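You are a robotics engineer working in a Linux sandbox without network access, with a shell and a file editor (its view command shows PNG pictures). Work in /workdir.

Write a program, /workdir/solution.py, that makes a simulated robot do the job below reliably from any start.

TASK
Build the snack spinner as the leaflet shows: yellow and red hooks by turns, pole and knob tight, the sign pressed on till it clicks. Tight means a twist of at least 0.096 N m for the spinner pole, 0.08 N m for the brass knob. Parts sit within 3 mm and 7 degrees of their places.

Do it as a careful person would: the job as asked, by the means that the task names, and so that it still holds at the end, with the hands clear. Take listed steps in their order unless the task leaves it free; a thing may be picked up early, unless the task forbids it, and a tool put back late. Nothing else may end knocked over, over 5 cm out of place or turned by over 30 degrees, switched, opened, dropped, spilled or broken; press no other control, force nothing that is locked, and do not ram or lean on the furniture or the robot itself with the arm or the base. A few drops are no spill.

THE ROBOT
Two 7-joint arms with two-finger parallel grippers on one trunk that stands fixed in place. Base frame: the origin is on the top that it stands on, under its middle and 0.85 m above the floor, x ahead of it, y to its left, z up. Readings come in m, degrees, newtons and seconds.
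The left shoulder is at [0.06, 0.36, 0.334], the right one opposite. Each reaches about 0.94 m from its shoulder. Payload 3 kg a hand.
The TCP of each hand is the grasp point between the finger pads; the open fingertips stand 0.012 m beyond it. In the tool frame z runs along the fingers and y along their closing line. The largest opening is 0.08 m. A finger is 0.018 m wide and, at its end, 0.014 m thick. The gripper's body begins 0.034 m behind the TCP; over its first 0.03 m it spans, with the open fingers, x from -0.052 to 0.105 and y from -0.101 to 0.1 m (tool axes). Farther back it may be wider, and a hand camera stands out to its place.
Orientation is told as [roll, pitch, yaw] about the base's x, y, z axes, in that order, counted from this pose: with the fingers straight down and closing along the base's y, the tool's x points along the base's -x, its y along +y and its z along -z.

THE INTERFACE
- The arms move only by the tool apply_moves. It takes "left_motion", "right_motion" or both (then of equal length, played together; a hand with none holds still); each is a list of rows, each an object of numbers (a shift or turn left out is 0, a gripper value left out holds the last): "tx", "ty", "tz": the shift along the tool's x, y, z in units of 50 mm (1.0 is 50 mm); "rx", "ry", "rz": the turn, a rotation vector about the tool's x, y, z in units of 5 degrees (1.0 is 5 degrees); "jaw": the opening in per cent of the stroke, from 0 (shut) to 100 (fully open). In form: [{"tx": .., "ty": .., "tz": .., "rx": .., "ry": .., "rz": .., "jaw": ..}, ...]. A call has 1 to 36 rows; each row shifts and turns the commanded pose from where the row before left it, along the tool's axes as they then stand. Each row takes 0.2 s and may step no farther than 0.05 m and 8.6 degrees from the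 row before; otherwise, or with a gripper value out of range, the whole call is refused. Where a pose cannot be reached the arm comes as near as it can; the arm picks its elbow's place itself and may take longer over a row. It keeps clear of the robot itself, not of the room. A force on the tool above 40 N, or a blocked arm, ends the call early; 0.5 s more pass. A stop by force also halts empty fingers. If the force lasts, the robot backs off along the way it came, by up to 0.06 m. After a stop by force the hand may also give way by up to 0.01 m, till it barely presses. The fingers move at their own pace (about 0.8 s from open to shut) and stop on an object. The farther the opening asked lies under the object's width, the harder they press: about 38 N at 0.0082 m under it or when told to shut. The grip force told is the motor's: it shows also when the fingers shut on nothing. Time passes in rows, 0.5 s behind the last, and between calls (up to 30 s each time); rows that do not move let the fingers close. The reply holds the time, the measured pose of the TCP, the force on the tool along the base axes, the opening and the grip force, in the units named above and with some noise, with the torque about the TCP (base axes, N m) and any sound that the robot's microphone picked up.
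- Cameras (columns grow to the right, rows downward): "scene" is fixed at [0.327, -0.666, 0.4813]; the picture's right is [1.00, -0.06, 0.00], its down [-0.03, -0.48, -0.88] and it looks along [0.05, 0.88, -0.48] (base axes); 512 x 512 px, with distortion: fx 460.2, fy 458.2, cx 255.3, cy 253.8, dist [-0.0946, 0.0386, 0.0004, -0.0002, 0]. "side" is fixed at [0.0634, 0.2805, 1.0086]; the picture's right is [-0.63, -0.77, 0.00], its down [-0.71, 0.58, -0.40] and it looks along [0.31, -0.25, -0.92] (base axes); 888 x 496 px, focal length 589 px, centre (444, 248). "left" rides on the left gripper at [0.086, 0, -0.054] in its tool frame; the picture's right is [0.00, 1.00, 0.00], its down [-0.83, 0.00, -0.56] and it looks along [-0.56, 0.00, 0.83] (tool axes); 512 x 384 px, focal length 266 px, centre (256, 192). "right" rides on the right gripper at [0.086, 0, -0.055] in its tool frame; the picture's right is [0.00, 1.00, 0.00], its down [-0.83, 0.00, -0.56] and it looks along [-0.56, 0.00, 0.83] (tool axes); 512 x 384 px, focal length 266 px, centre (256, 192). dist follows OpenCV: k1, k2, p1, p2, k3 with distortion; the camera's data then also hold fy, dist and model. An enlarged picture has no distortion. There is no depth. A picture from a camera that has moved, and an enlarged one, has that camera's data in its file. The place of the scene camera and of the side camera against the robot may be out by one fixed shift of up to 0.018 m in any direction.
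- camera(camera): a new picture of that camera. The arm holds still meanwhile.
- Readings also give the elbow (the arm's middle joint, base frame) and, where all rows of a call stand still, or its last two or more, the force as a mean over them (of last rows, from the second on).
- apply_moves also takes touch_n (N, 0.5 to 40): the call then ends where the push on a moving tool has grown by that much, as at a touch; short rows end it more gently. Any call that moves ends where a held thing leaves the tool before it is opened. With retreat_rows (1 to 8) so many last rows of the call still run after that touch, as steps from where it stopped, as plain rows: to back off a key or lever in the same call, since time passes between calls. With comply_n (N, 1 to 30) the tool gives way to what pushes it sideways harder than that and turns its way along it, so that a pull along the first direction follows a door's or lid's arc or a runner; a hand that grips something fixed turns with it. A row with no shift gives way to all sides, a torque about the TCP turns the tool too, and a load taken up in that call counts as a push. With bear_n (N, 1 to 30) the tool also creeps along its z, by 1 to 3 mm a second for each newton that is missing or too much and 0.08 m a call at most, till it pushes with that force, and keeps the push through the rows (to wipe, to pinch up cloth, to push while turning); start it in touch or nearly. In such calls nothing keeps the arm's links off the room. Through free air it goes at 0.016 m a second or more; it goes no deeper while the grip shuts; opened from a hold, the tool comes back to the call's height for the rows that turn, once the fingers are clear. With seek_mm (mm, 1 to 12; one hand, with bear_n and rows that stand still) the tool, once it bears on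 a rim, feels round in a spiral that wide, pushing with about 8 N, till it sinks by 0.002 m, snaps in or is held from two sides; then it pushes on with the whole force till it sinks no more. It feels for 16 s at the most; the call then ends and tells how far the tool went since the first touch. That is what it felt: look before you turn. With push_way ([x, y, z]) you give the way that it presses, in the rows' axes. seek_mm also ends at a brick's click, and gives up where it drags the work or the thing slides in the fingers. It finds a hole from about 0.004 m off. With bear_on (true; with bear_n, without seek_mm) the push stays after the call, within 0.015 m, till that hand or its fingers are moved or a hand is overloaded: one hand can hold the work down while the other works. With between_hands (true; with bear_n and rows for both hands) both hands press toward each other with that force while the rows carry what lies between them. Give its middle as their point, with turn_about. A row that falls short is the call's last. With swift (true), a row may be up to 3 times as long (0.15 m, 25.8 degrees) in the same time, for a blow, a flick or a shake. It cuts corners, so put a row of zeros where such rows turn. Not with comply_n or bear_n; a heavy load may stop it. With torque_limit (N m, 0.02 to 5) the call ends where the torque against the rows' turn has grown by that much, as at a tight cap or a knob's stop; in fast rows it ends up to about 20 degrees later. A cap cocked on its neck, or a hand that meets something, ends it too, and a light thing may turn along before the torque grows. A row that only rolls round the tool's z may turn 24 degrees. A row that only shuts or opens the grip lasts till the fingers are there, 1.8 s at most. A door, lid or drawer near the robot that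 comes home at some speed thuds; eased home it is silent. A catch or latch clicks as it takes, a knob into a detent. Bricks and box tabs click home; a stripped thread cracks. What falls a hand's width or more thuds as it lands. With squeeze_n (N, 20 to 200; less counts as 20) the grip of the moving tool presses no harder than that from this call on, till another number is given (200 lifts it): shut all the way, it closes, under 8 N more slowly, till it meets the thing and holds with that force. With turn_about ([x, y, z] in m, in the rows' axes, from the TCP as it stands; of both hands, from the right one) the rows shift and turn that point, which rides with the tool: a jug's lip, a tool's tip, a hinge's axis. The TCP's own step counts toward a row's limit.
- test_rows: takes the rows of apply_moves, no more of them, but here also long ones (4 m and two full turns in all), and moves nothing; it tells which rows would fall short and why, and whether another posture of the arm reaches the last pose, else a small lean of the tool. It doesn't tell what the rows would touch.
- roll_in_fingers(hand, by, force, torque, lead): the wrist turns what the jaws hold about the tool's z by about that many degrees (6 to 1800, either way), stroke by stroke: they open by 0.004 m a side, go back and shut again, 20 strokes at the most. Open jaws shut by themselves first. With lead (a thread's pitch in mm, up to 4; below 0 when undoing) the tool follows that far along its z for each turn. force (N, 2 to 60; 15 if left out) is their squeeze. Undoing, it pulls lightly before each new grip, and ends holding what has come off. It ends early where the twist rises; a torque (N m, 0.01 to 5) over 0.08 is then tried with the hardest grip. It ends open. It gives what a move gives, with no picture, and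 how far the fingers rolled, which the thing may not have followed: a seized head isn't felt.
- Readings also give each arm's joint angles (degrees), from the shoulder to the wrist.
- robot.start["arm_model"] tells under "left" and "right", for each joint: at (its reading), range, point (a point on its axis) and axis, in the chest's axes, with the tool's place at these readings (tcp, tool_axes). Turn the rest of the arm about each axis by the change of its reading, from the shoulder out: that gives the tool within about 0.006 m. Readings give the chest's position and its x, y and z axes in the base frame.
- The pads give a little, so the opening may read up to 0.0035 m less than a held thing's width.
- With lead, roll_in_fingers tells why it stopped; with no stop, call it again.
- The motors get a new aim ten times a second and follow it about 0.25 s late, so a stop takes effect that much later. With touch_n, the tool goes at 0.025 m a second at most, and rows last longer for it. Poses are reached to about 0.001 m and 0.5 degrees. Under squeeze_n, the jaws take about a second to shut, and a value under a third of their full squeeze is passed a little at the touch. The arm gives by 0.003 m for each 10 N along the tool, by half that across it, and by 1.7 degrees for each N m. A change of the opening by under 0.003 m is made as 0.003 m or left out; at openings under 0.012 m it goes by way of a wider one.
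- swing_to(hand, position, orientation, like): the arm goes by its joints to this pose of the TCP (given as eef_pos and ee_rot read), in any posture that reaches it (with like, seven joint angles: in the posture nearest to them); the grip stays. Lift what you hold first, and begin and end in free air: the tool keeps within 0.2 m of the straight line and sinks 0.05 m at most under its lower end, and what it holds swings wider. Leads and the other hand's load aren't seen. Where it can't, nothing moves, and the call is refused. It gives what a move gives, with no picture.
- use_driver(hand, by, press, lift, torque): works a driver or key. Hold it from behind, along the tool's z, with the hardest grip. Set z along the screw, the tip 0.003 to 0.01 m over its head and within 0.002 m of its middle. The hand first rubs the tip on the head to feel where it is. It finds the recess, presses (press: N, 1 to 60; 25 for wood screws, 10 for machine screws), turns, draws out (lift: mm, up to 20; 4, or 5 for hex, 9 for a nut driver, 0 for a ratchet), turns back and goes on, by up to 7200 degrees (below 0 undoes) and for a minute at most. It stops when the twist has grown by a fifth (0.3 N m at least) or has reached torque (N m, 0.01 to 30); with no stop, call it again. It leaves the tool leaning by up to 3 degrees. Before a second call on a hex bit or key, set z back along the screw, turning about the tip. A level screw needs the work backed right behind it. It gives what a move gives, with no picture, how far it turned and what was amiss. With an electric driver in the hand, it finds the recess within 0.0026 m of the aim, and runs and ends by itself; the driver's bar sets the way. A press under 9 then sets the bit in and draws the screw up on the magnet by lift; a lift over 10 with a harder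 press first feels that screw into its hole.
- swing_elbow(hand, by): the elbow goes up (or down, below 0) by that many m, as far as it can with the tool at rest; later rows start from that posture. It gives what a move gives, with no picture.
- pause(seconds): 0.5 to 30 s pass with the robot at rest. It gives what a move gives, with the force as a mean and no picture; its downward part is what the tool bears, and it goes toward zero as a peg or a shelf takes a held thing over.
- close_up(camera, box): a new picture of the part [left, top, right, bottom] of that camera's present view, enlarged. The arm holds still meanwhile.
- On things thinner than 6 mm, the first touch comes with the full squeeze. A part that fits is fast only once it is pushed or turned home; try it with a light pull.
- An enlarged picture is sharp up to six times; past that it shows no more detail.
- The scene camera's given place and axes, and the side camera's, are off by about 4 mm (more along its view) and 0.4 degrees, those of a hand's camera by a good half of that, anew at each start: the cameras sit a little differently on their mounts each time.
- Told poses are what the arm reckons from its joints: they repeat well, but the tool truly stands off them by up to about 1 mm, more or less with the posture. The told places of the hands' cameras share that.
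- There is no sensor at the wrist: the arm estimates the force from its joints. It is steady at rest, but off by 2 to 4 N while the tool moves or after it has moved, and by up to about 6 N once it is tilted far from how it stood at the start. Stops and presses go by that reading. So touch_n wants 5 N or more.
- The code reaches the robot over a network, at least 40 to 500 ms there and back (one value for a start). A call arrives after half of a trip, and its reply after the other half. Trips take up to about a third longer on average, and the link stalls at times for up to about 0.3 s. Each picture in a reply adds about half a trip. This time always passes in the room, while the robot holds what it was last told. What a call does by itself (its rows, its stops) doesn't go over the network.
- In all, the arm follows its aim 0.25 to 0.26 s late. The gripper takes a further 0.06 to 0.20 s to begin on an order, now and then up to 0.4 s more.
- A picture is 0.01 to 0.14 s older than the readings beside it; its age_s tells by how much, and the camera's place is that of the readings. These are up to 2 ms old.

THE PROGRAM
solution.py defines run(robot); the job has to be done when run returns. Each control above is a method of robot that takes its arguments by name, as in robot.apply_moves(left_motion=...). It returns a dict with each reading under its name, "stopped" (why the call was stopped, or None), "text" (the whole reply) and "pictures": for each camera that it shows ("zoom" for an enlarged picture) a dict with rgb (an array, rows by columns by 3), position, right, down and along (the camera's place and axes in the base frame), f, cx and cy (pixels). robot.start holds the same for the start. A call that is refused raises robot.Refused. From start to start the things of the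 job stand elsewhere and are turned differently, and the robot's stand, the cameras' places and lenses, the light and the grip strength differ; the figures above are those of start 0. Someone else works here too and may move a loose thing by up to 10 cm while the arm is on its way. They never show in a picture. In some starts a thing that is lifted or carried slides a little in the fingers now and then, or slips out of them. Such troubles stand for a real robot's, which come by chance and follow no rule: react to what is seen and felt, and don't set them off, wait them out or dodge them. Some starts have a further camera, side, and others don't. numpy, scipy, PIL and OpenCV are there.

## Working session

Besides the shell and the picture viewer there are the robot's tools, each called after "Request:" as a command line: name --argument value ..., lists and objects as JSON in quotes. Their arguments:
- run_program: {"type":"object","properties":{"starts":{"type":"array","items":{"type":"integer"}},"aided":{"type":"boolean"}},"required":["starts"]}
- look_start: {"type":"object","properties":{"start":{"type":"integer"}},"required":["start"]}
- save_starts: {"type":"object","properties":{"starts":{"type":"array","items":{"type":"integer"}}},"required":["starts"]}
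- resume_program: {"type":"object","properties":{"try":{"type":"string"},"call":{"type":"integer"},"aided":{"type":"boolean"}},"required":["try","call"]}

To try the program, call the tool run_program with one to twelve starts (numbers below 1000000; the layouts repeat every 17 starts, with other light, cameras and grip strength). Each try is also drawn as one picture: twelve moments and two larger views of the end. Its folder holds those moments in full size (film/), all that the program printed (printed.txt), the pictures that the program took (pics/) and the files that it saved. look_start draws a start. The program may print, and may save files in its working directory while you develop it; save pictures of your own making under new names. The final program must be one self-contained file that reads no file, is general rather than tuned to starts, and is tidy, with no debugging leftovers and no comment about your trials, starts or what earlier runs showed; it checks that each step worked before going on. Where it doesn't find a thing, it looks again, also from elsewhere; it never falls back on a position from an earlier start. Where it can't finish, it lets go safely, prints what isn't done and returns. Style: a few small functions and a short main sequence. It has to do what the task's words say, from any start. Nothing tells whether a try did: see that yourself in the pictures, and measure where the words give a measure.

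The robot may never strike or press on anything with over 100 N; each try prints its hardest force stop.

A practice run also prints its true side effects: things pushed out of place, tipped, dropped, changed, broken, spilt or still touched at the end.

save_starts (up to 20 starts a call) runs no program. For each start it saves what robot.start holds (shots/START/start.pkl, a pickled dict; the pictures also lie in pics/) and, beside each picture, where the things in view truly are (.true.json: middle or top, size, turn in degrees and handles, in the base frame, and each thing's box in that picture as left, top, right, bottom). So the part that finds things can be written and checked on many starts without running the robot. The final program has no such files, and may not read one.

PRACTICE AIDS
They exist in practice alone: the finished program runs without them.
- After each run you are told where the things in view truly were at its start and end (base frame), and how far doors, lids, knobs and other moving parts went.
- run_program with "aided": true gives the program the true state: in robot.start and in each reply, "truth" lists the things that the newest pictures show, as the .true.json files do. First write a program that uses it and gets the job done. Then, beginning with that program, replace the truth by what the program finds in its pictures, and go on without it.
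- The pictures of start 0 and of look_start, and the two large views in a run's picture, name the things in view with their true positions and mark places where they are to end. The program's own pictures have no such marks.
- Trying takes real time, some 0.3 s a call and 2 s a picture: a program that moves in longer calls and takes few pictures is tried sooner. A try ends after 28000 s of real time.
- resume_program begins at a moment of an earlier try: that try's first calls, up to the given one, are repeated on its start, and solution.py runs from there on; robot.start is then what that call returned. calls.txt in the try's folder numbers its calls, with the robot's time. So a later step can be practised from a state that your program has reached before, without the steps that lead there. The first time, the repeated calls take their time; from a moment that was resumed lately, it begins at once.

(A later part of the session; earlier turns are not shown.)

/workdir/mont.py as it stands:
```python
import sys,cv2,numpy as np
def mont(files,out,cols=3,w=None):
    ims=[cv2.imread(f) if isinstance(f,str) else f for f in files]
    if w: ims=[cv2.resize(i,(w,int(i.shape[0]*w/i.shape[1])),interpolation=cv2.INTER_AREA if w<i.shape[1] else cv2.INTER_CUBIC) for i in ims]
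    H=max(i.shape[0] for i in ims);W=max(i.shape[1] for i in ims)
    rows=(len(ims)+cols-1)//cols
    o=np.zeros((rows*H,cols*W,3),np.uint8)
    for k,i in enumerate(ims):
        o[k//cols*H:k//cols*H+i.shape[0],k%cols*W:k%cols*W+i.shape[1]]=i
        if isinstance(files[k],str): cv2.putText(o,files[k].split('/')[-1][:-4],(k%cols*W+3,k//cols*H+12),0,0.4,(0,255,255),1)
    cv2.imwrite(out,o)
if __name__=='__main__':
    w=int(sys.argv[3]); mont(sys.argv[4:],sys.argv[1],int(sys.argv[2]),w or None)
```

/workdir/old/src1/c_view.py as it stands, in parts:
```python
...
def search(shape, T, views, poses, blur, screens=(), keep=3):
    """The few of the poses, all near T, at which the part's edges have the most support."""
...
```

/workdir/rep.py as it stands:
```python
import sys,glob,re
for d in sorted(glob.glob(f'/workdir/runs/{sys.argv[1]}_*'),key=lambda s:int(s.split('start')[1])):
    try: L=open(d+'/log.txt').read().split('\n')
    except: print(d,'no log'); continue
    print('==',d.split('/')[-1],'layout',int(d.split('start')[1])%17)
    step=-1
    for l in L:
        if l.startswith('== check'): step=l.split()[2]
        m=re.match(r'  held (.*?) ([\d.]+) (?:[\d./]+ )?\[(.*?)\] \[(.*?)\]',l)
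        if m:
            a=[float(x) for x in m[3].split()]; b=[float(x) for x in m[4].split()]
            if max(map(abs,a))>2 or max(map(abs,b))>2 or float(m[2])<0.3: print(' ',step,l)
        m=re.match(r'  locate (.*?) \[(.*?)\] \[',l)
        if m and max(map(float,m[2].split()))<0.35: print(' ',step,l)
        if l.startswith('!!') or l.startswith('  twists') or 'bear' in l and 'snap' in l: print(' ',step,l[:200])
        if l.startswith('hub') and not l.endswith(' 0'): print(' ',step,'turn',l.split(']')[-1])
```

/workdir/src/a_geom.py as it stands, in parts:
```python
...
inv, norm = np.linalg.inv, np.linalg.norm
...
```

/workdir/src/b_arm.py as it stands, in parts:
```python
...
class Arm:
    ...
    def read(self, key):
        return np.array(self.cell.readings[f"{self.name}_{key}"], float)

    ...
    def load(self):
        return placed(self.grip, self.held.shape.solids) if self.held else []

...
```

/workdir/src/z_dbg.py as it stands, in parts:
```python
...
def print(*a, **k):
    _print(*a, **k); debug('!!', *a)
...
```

```bash
cd /workdir; python3 rep.py 066 | head -70; grep -h "^slide" runs/066*/log.txt | grep -v "^slide 0 {0: [0-9.]*}" | cut -c1-160; grep -h "^  lift .* hook" runs/066*/log.txt | awk '{printf "%s ",$NF}'; echo; grep -n "stopped\|blocked" runs/066_start77/log.txt | cut -c1-220 | grep -v "| None" | head
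```

```text
== 066_start71 layout 3
  0   twists [0.21 0.19 0.31 0.28] []
  3   twists [0.38 0.2  0.26 0.49] []
  6   held yellow hook 0.66 0.46/0.66 [-0.4   0.19  2.44] [-0.2  2.   0.1]
  7   held red hook 0.7 0.47/0.70 [-1.12 -0.24  2.73] [ 0.1  3.1 -0.4]
  9 turn  2
  10   bear 25 t=1453 [274.  104.3 287. ] F [-5.  -6.7 23.9] w 6.0 g 35.1 | None | heard: snap
  11 !! DONE
== 066_start74 layout 6
  0   twists [0.09 0.1  0.17 0.21 0.06 0.16 0.16 0.24] []
  3   twists [0.16 0.22 0.11 0.17 0.34] []
  10   bear 20 t=1473 [325.9 109.5 287.5] F [-2.9 -6.9 20.1] w 5.9 g 38.5 | None | heard: snap
  11 !! DONE
== 066_start76 layout 8
  0   twists [0.29 0.18 0.13 0.09] []
  2   held hub 0.79 0.79/0.83 [-0.73 -0.09  1.49] [-0.8  0.1  4.2]
  3   held brass knob 0.62 0.37/0.62 [ 0.72 -0.2   1.65] [ 0.1  2.5 -0.2]
  3   twists [-0.2   0.04 -0.05  0.09  0.14  0.49  0.29] []
  6 turn  2
  7   held red hook 0.71 0.60/0.71 [-3.05  0.15  1.93] [-0.2  3.5 -0. ]
  9 turn  3
  9   held red hook 0.67 0.38/0.67 [-1.07  0.35  2.83] [-0.   3.9  0.5]
  10   bear 15 t=1438 [363.  164.7 289. ] F [-2.9  1.4 16.1] w 5.9 g 34.2 | None | heard: snap
  11 !! DONE
== 066_start77 layout 9
  0   twists [0.15 0.14 0.2  0.17 0.2 ] []
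  3   twists [-0.01  0.02  0.01  0.01  0.11  0.22  0.29  0.31] []
  6 turn  1
  9 turn  3
  10   bear 25 t=1438 [244.3  99.5 286.9] F [ -4.6 -10.6  25.8] w 5.9 g 35.3 | None | heard: snap stops so far: 1, the hardest at 40 N
  11 !! DONE
== 066_start78 layout 10
  0   twists [0.2  0.24 0.22 0.21] []
  1   held bearing ring 0.48 0.25/0.48 [ 2.49 -0.24 -0.03] [-0.2 -1.6  0.2]
  3 !! brass knob: the brass knob slipped out of the fingers
  3   twists [0.13 0.22 0.14 0.12 0.04 0.1  0.18 0.13 0.16 0.23] []
  4   held yellow hook 0.53 0.26/0.53 [1.19 0.33 2.93] [-0.  -3.1  0.3]
  6 turn  3
  10   held sign 0.58 0.48/0.58 [-2.95  0.11  1.58] [-0.1  0.2  0.1]
  10   bear 20 t=1629 [331.  142.4 286.3] F [-6.1 -1.3 19.2] w 6.0 g 31.9 | None | head pan, tilt: [3.5, 61.8] heard: snap
  11 !! DONE
== 066_start87 layout 2
  0   twists [0.23 0.3  0.28 0.34] []
  3   twists [0.22 0.24 0.2  0.24] []
  5   held yellow hook 0.75 0.37/0.75 [-1.53  0.03  4.6 ] [-0.   3.5  0.2]
  6 turn  -2
  6   held yellow hook 0.75 0.63/0.75 [-0.62  0.01  0.77] [ 0.   2.5 -0.2]
  8   held red hook 0.76 0.41/0.76 [-1.37  0.06  3.82] [ 0.1  3.4 -0.3]
  9 turn  -3
  9   held red hook 0.78 0.59/0.78 [-0.65  0.    1.24] [0.1 3.  0.1]
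  10   bear 15 t=1408 [274.7 153.8 287.7] F [ 0.8 -3.7 13.4] w 6.1 g 42.1 | None | heard: snap
  11 !! DONE
slide 3 {0: 99.0, -1: 101.4, 1: 101.4, -2: 101.8, 2: 101.8, 3: 6.1, 4: 11.4}
slide 2 {0: 99.0, -1: 101.4, 1: 7.4, -2: 101.8, 2: 5.5, 3: 5.5, 4: 10.9}
slide 1 {0: 99.0, -1: 101.4, 1: 6.4, -2: 101.8, 2: 6.6, 3: 6.6, 4: 11.8}
slide 3 {0: 99.0, -1: 101.4, 1: 101.4, -2: 101.8, 2: 101.8, 3: 7.1, 4: 12.5}
slide 3 {0: 99.0, -1: 101.4, 1: 5.7, -2: 101.8, 2: 6.3, 3: 5.6, 4: 10.9}
slide 3 {0: 99.0, -1: 101.4, 1: 101.4, -2: 101.8, 2: 101.8, 3: 8.0, 4: 12.9}
slide -4 {0: 15.0, -1: 17.4, 1: 22.4, -2: 17.8, -3: 18.2, -4: 7.5, -5: 7.8}
-1.5 -2.0 -1.6 -2.3 -0.9 -2.9 -0.8 -1.0 -1.1 -1.8 -1.4 -1.3 -0.3 -0.5 -2.0 0.6 -1.4 -0.3 -0.1 0.3 0.8 0.1 2.0 0.3 -1.3 -1.7 -0.9 -0.8 0.0 0.7 0.4 -0.5 0.5 0.6 -0.5 0.1 
48:  shut t=344 [351.6 -66.8  26.5] F [0.7 0.  2.4] w 57.0 g 34.9 | stopped in row 1 (right hand): the force on the tool passed its limit  | stops so far: 1, the hardest at 40 N
```

```bash
cd /workdir && sed -n 44,56p runs/066_start77/log.txt | cut -c1-250; grep -n -B8 -A16 "slipped" runs/066_start78/log.txt | cut -c1-200; python3 - <<'E'
import glob,re
for f in sorted(glob.glob('/workdir/runs/066*/log.txt')):
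    row=[]
    for l in open(f):
        if l.startswith('grip'): tilt=l.split('tilt ')[1].split()[0]
        if l.startswith('  shut'): F=float(re.search(r'F \[(.*?)\]',l)[1].split()[2])
        if l.startswith('  lift') and 'hook' in l: row.append('%s%.0f:%.1f/%s'%(l.split()[-2][0],float(tilt),F,l.split()[-1]))
    print(f.split('/')[3],*row)
E
```

```text
== checkpoint 2 call 251 t 325.6
grip hub right 2.18 tilt 33.39 [ 38.  22.  11. 130. -18.  61.  -9.] t 333.4
  locate hub [0.83 0.25] [349.75 -73.25   9.48] [-0.61  0.32  0.22] [-0.  -0.1  0.1]
  locate hub [0.83 0.26] [349.61 -73.23   9.43] [-0.24  0.02  0.25] [0.  0.  0.1]
  shut t=344 [351.6 -66.8  26.5] F [0.7 0.  2.4] w 57.0 g 34.9 | stopped in row 1 (right hand): the force on the tool passed its limit  | stops so far: 1, the hardest at 40 N
  lift hub right 1.4
  at [ 44.   9.  20. 115.   5.  69.  31.] [43.3  25.   75.51] [43.3  25.   45.51] t 351.1
  held hub 0.83 0.83/0.83 [-0.11 -0.32  0.91] [ 0.  -0.2 -0.3]
  locate spinner [0.71] [245.25  99.53  -0.18] [ 0.38 -0.66 -0.12] [-0.1  0.  -0. ]
  held hub 0.81 0.81/0.82 [ 0.75 -0.59  0.08] [-0.  -0.   0.1]
  locate spinner [0.72] [245.13  99.69   0.01] [-0.12  0.17  0.19] [ 0. -0. -0.]
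    -0.4,0.4,36.1(-1) -0.3,-0.3,31.5(-2) -0.2,0.1,23.9(0) -0.7,-0.4,15.2(0) -0.4,-0.5,5.9(2) -0.4,-0.5,0.4(4) -0.4,-0.5,0.3(6) -0.4,-0.4,0.2(11)
  down t=383 [245.7 100.6 199. ] F [-5.4 -4.7  5. ] w 57.0 g 34.8 | None | stops so far: 1, the hardest at 40 N
56-  down t=389 [330.3 143.2 196.4] F [-2.4 -0.8  3.5] w 57.5 g 32.0 | None | head pan, tilt: [3.5, 61.8]
57-  locate spinner [0.72] [330.08 143.55   0.43] [-0.16 -0.04  0.06] [-0.  -0.1  0. ]
58-  locate hub [0.88] [330.19 143.56 180.26] [ 0.77  0.57 -0.17] [-0.1  0.2 -0.2]
59-== checkpoint 3 call 292 t 391.9
60-grip brass knob left 3.31 tilt 0.64 [ 62.  35.   7. 110.  -8.  37. -41.] t 408.8
61-  locate brass knob [0.75] [ 290.96 -208.66   23.49] [-0.91 -2.41  1.73] [-0.1  1.2  0. ]
62-  locate brass knob [0.71] [ 291.11 -208.59   23.66] [-1.05  0.13 -0.73] [-0.1  0.1 -0. ]
63-  shut t=418 [ 283.9 -224.5   28.6] F [ 0.2 -2.   1.3] w 25.0 g 32.2 | None | head pan, tilt: [3.5, 61.8]
64:!! brass knob: the brass knob slipped out of the fingers
65-   by rows left [ 16. -37.   2. 121.  -3.  74. -43.] [  0. -60.   0. 125.   0.  85. -45.]
66-  look sign [0.78] [ 419. -160.   38.    1.]
67-  look brass knob [0.86] [ 286. -227.   23.   91.]
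68-  look yellow hook [0.52 0.63 0.45 0.15] [417. 352.  22.   1.] [297. 357.  23.   0.] [257. 360.  21.   0.]
69-  look red hook [0.7  0.11 0.56 0.52] [457. 350.  22.   1.] [377. 354.  22.   1.] [337. 355.  22.   0.]
70-grip brass knob left 3.37 tilt 0.73 [ 60.  35.   9. 109.  -9.  37. -41.] t 477.1
71-  locate brass knob [0.76] [ 294.45 -210.16   23.08] [-0.49 -0.33  1.08] [ 0.1 -0.4  0. ]
72-  locate brass knob [0.72] [ 294.31 -210.1    23.2 ] [-0.6  -0.15 -0.29] [-0.1  0.1  0. ]
73-  shut t=486 [ 287.2 -224.    29.2] F [-0.1 -1.5  0.6] w 25.3 g 31.6 | None | head pan, tilt: [3.5, 61.8]
74-  lift brass knob left -1.4
75-  at [  28.   34.   16.   98.   -6.  139. -176.] [-25.     0.    45.49] [ 0.    0.   15.49] t 497.4
76-  held brass knob 0.57 0.57/0.60 [-0.42  0.24 -0.19] [-0.1 -0.4  0.2]
77-  locate spinner [0.57] [330.34 143.13  -0.06] [ 0.26 -0.42 -0.49] [-0.   0.   8.3]
78-  held brass knob 0.35 0.35/0.38 [-0.08 -0.17 -0.39] [ 0.   0.2 -0.4]
79-  locate spinner [0.59] [330.22 142.94  -0.09] [-0.15 -0.17 -0.02] [-0.   0.  -2.1]
80-    0.1,0.2,7.3(-2) -0.1,0.3,4.0(3) -0.0,0.3,3.9(10)
066_start71 r15:0.2/-1.5 l15:0.5/-2.0 l15:1.5/-1.6 l15:1.5/-2.3 l15:1.7/-0.9 l15:0.8/-2.9
066_start74 r15:0.2/-0.8 l15:0.2/-1.0 l15:1.1/-1.1 l15:0.8/-1.8 l15:2.1/-1.4 l15:1.4/-1.3
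066_start76 r15:0.4/-0.3 l15:0.9/-0.5 l15:2.5/-2.0 l15:3.4/0.6 l15:1.8/-1.4 l15:2.2/-0.3
066_start77 l15:2.5/-0.1 l15:0.8/0.3 l15:1.1/0.8 l15:3.3/0.1 l30:2.6/2.0 l15:2.8/0.3
066_start78 l15:0.7/-1.3 l15:0.3/-1.7 l15:0.4/-0.9 l15:0.1/-0.8 l15:1.1/0.0 l0:1.7/0.7
066_start87 l15:1.6/0.4 l15:1.3/-0.5 l15:0.9/0.5 l15:0.9/0.6 l15:1.8/-0.5 l15:1.0/0.1
```

```bash
cd /workdir && python3 - <<'E'
import glob,re
L=open('/workdir/runs/066_start77/calls.txt').read().split('\n')
print('\n'.join(l for l in L if l and 250<=int(l.split()[0])<=268))
E
ls runs/066_start77/pics | awk -F_ '$1>=251 && $1<=275' | grep png; python3 mont.py /tmp/m.png 2 700 $(ls runs/066_start77/pics/*.png | awk -F/ '{split($NF,a,"_"); if (a[1]>=251 && a[1]<=275) print}')
```

```text
250 325.7 s close_up
251 325.9 s close_up
252 330.1 s apply_moves
253 331.5 s swing_to
254 333.4 s swing_to
255 333.5 s close_up
256 336.5 s apply_moves
257 337.3 s apply_moves
258 338.2 s apply_moves
259 339.0 s apply_moves
260 339.1 s close_up
261 343.0 s apply_moves
262 344.0 s apply_moves
263 345.4 s apply_moves
264 346.8 s apply_moves
265 348.1 s apply_moves
266 349.7 s swing_to
267 351.1 s swing_to
268 351.2 s close_up
251_zoom.png
253_zoom.png
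256_zoom.png
258_zoom.png
259_zoom.png
260_zoom.png
262_zoom.png
```

View /tmp/m.png

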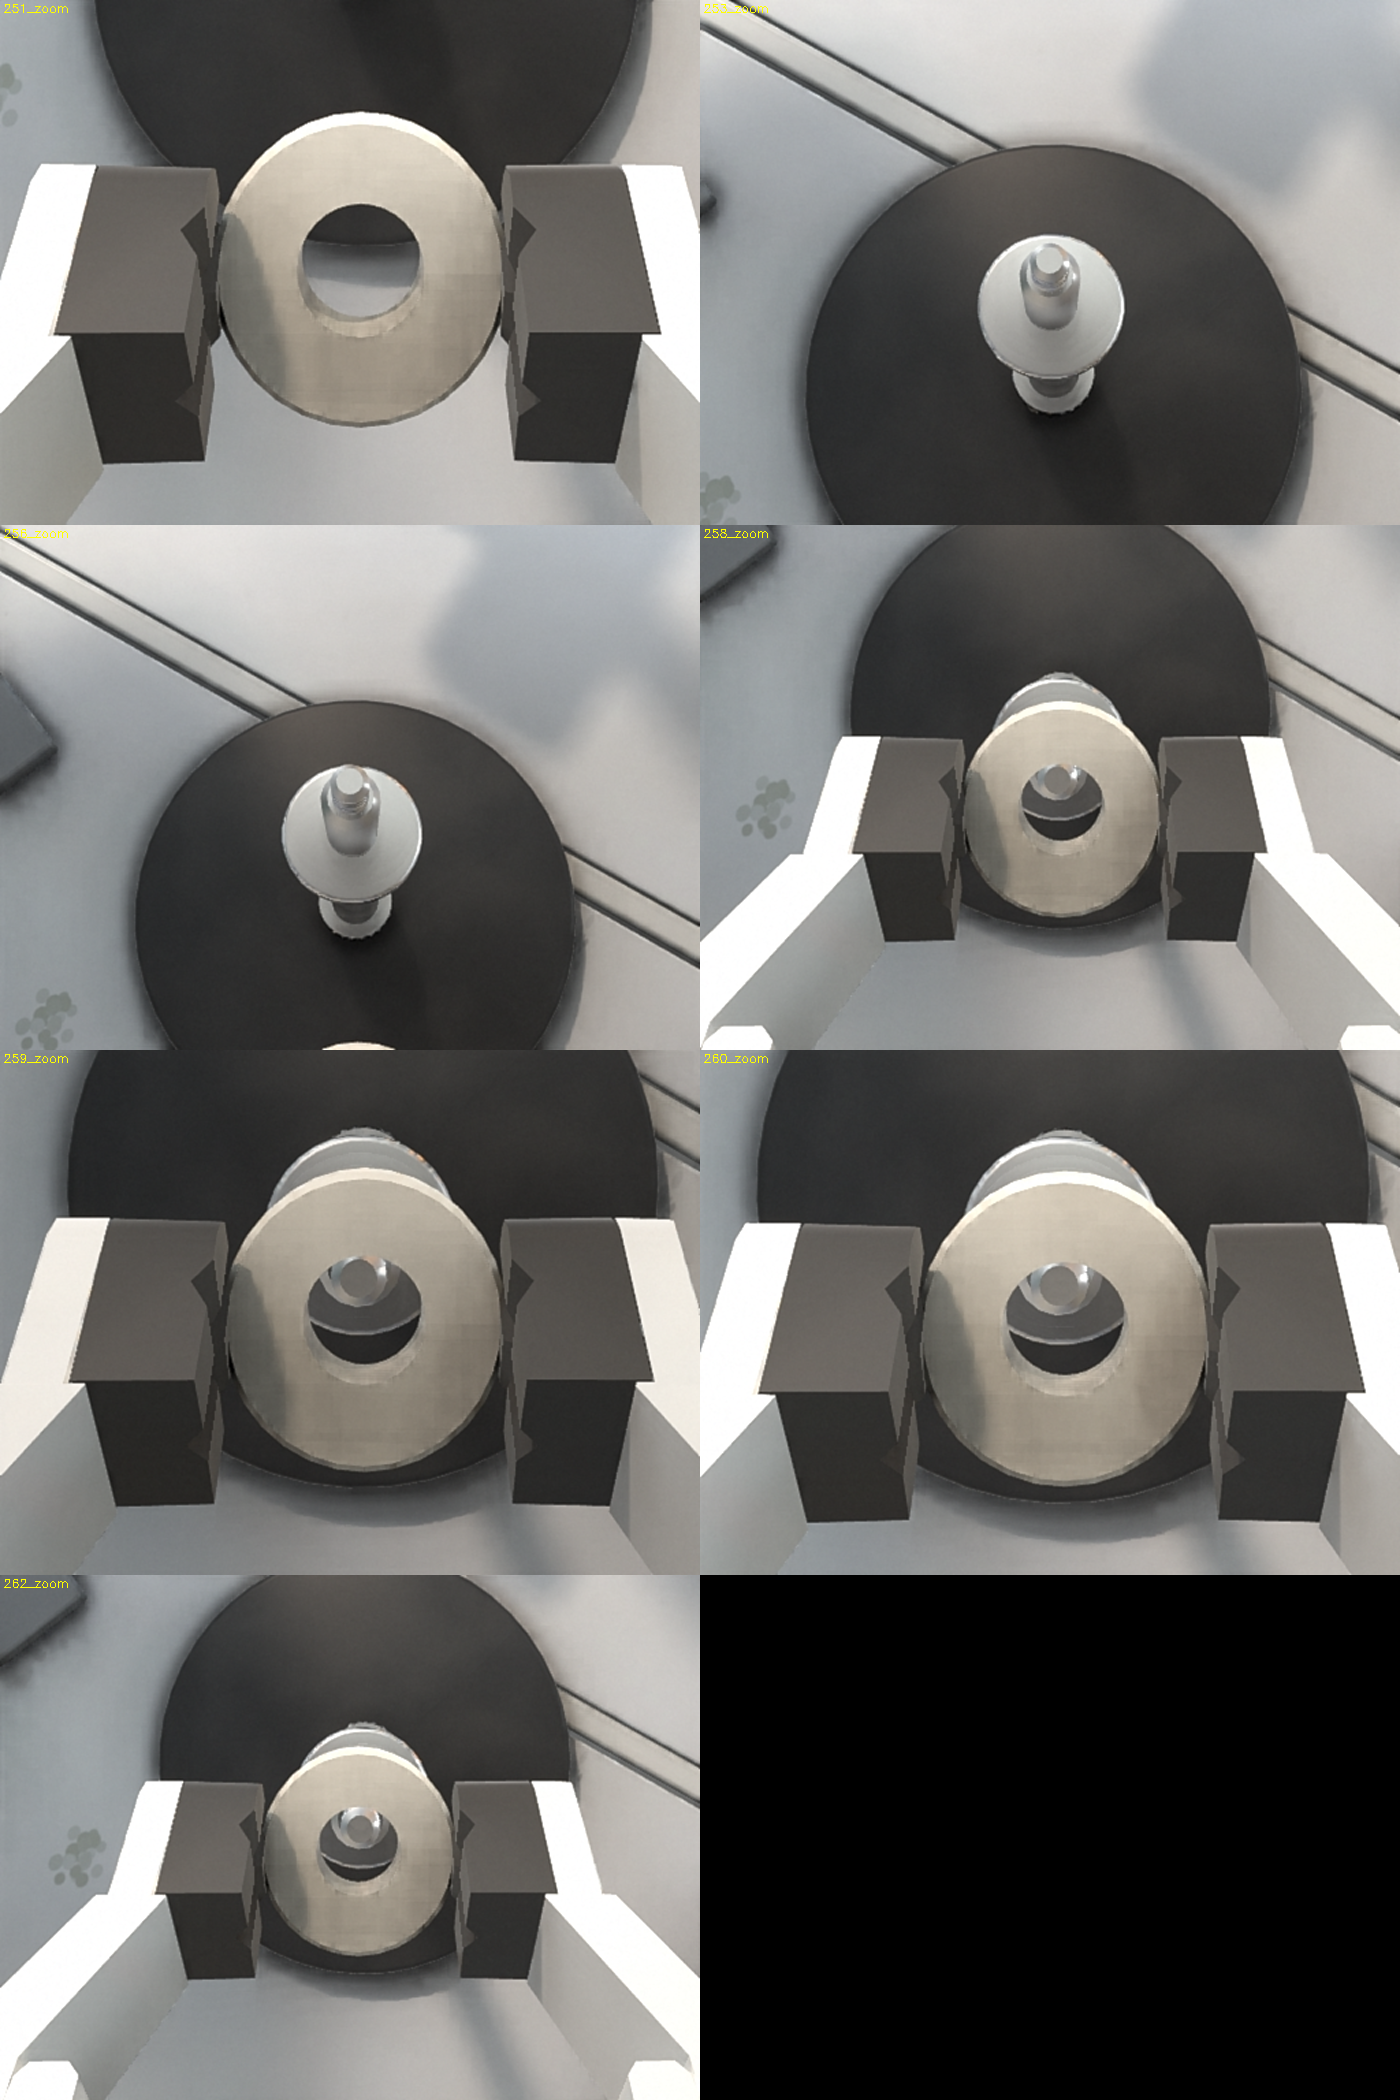

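```bash
cd /workdir && python3 - <<'E'
import glob,json,numpy as np
from mont import mont
fs=[]
for f in sorted(glob.glob('/workdir/runs/066_start77/pics/*_zoom.json')):
    p=json.load(open(f))
    if np.linalg.norm(np.array(p['position'])-[0.35,-0.07,0.02])<0.2: fs.append(f[:-4]+'png')
print(fs)
open('/tmp/fs','w').write(' '.join(fs[:4]))
E
python3 mont.py /tmp/m.png 2 600 $(cat /tmp/fs)
```

```text
['/workdir/runs/066_start77/pics/296_zoom.png', '/workdir/runs/066_start77/pics/301_zoom.png', '/workdir/runs/066_start77/pics/358_zoom.png', '/workdir/runs/066_start77/pics/363_zoom.png']
```

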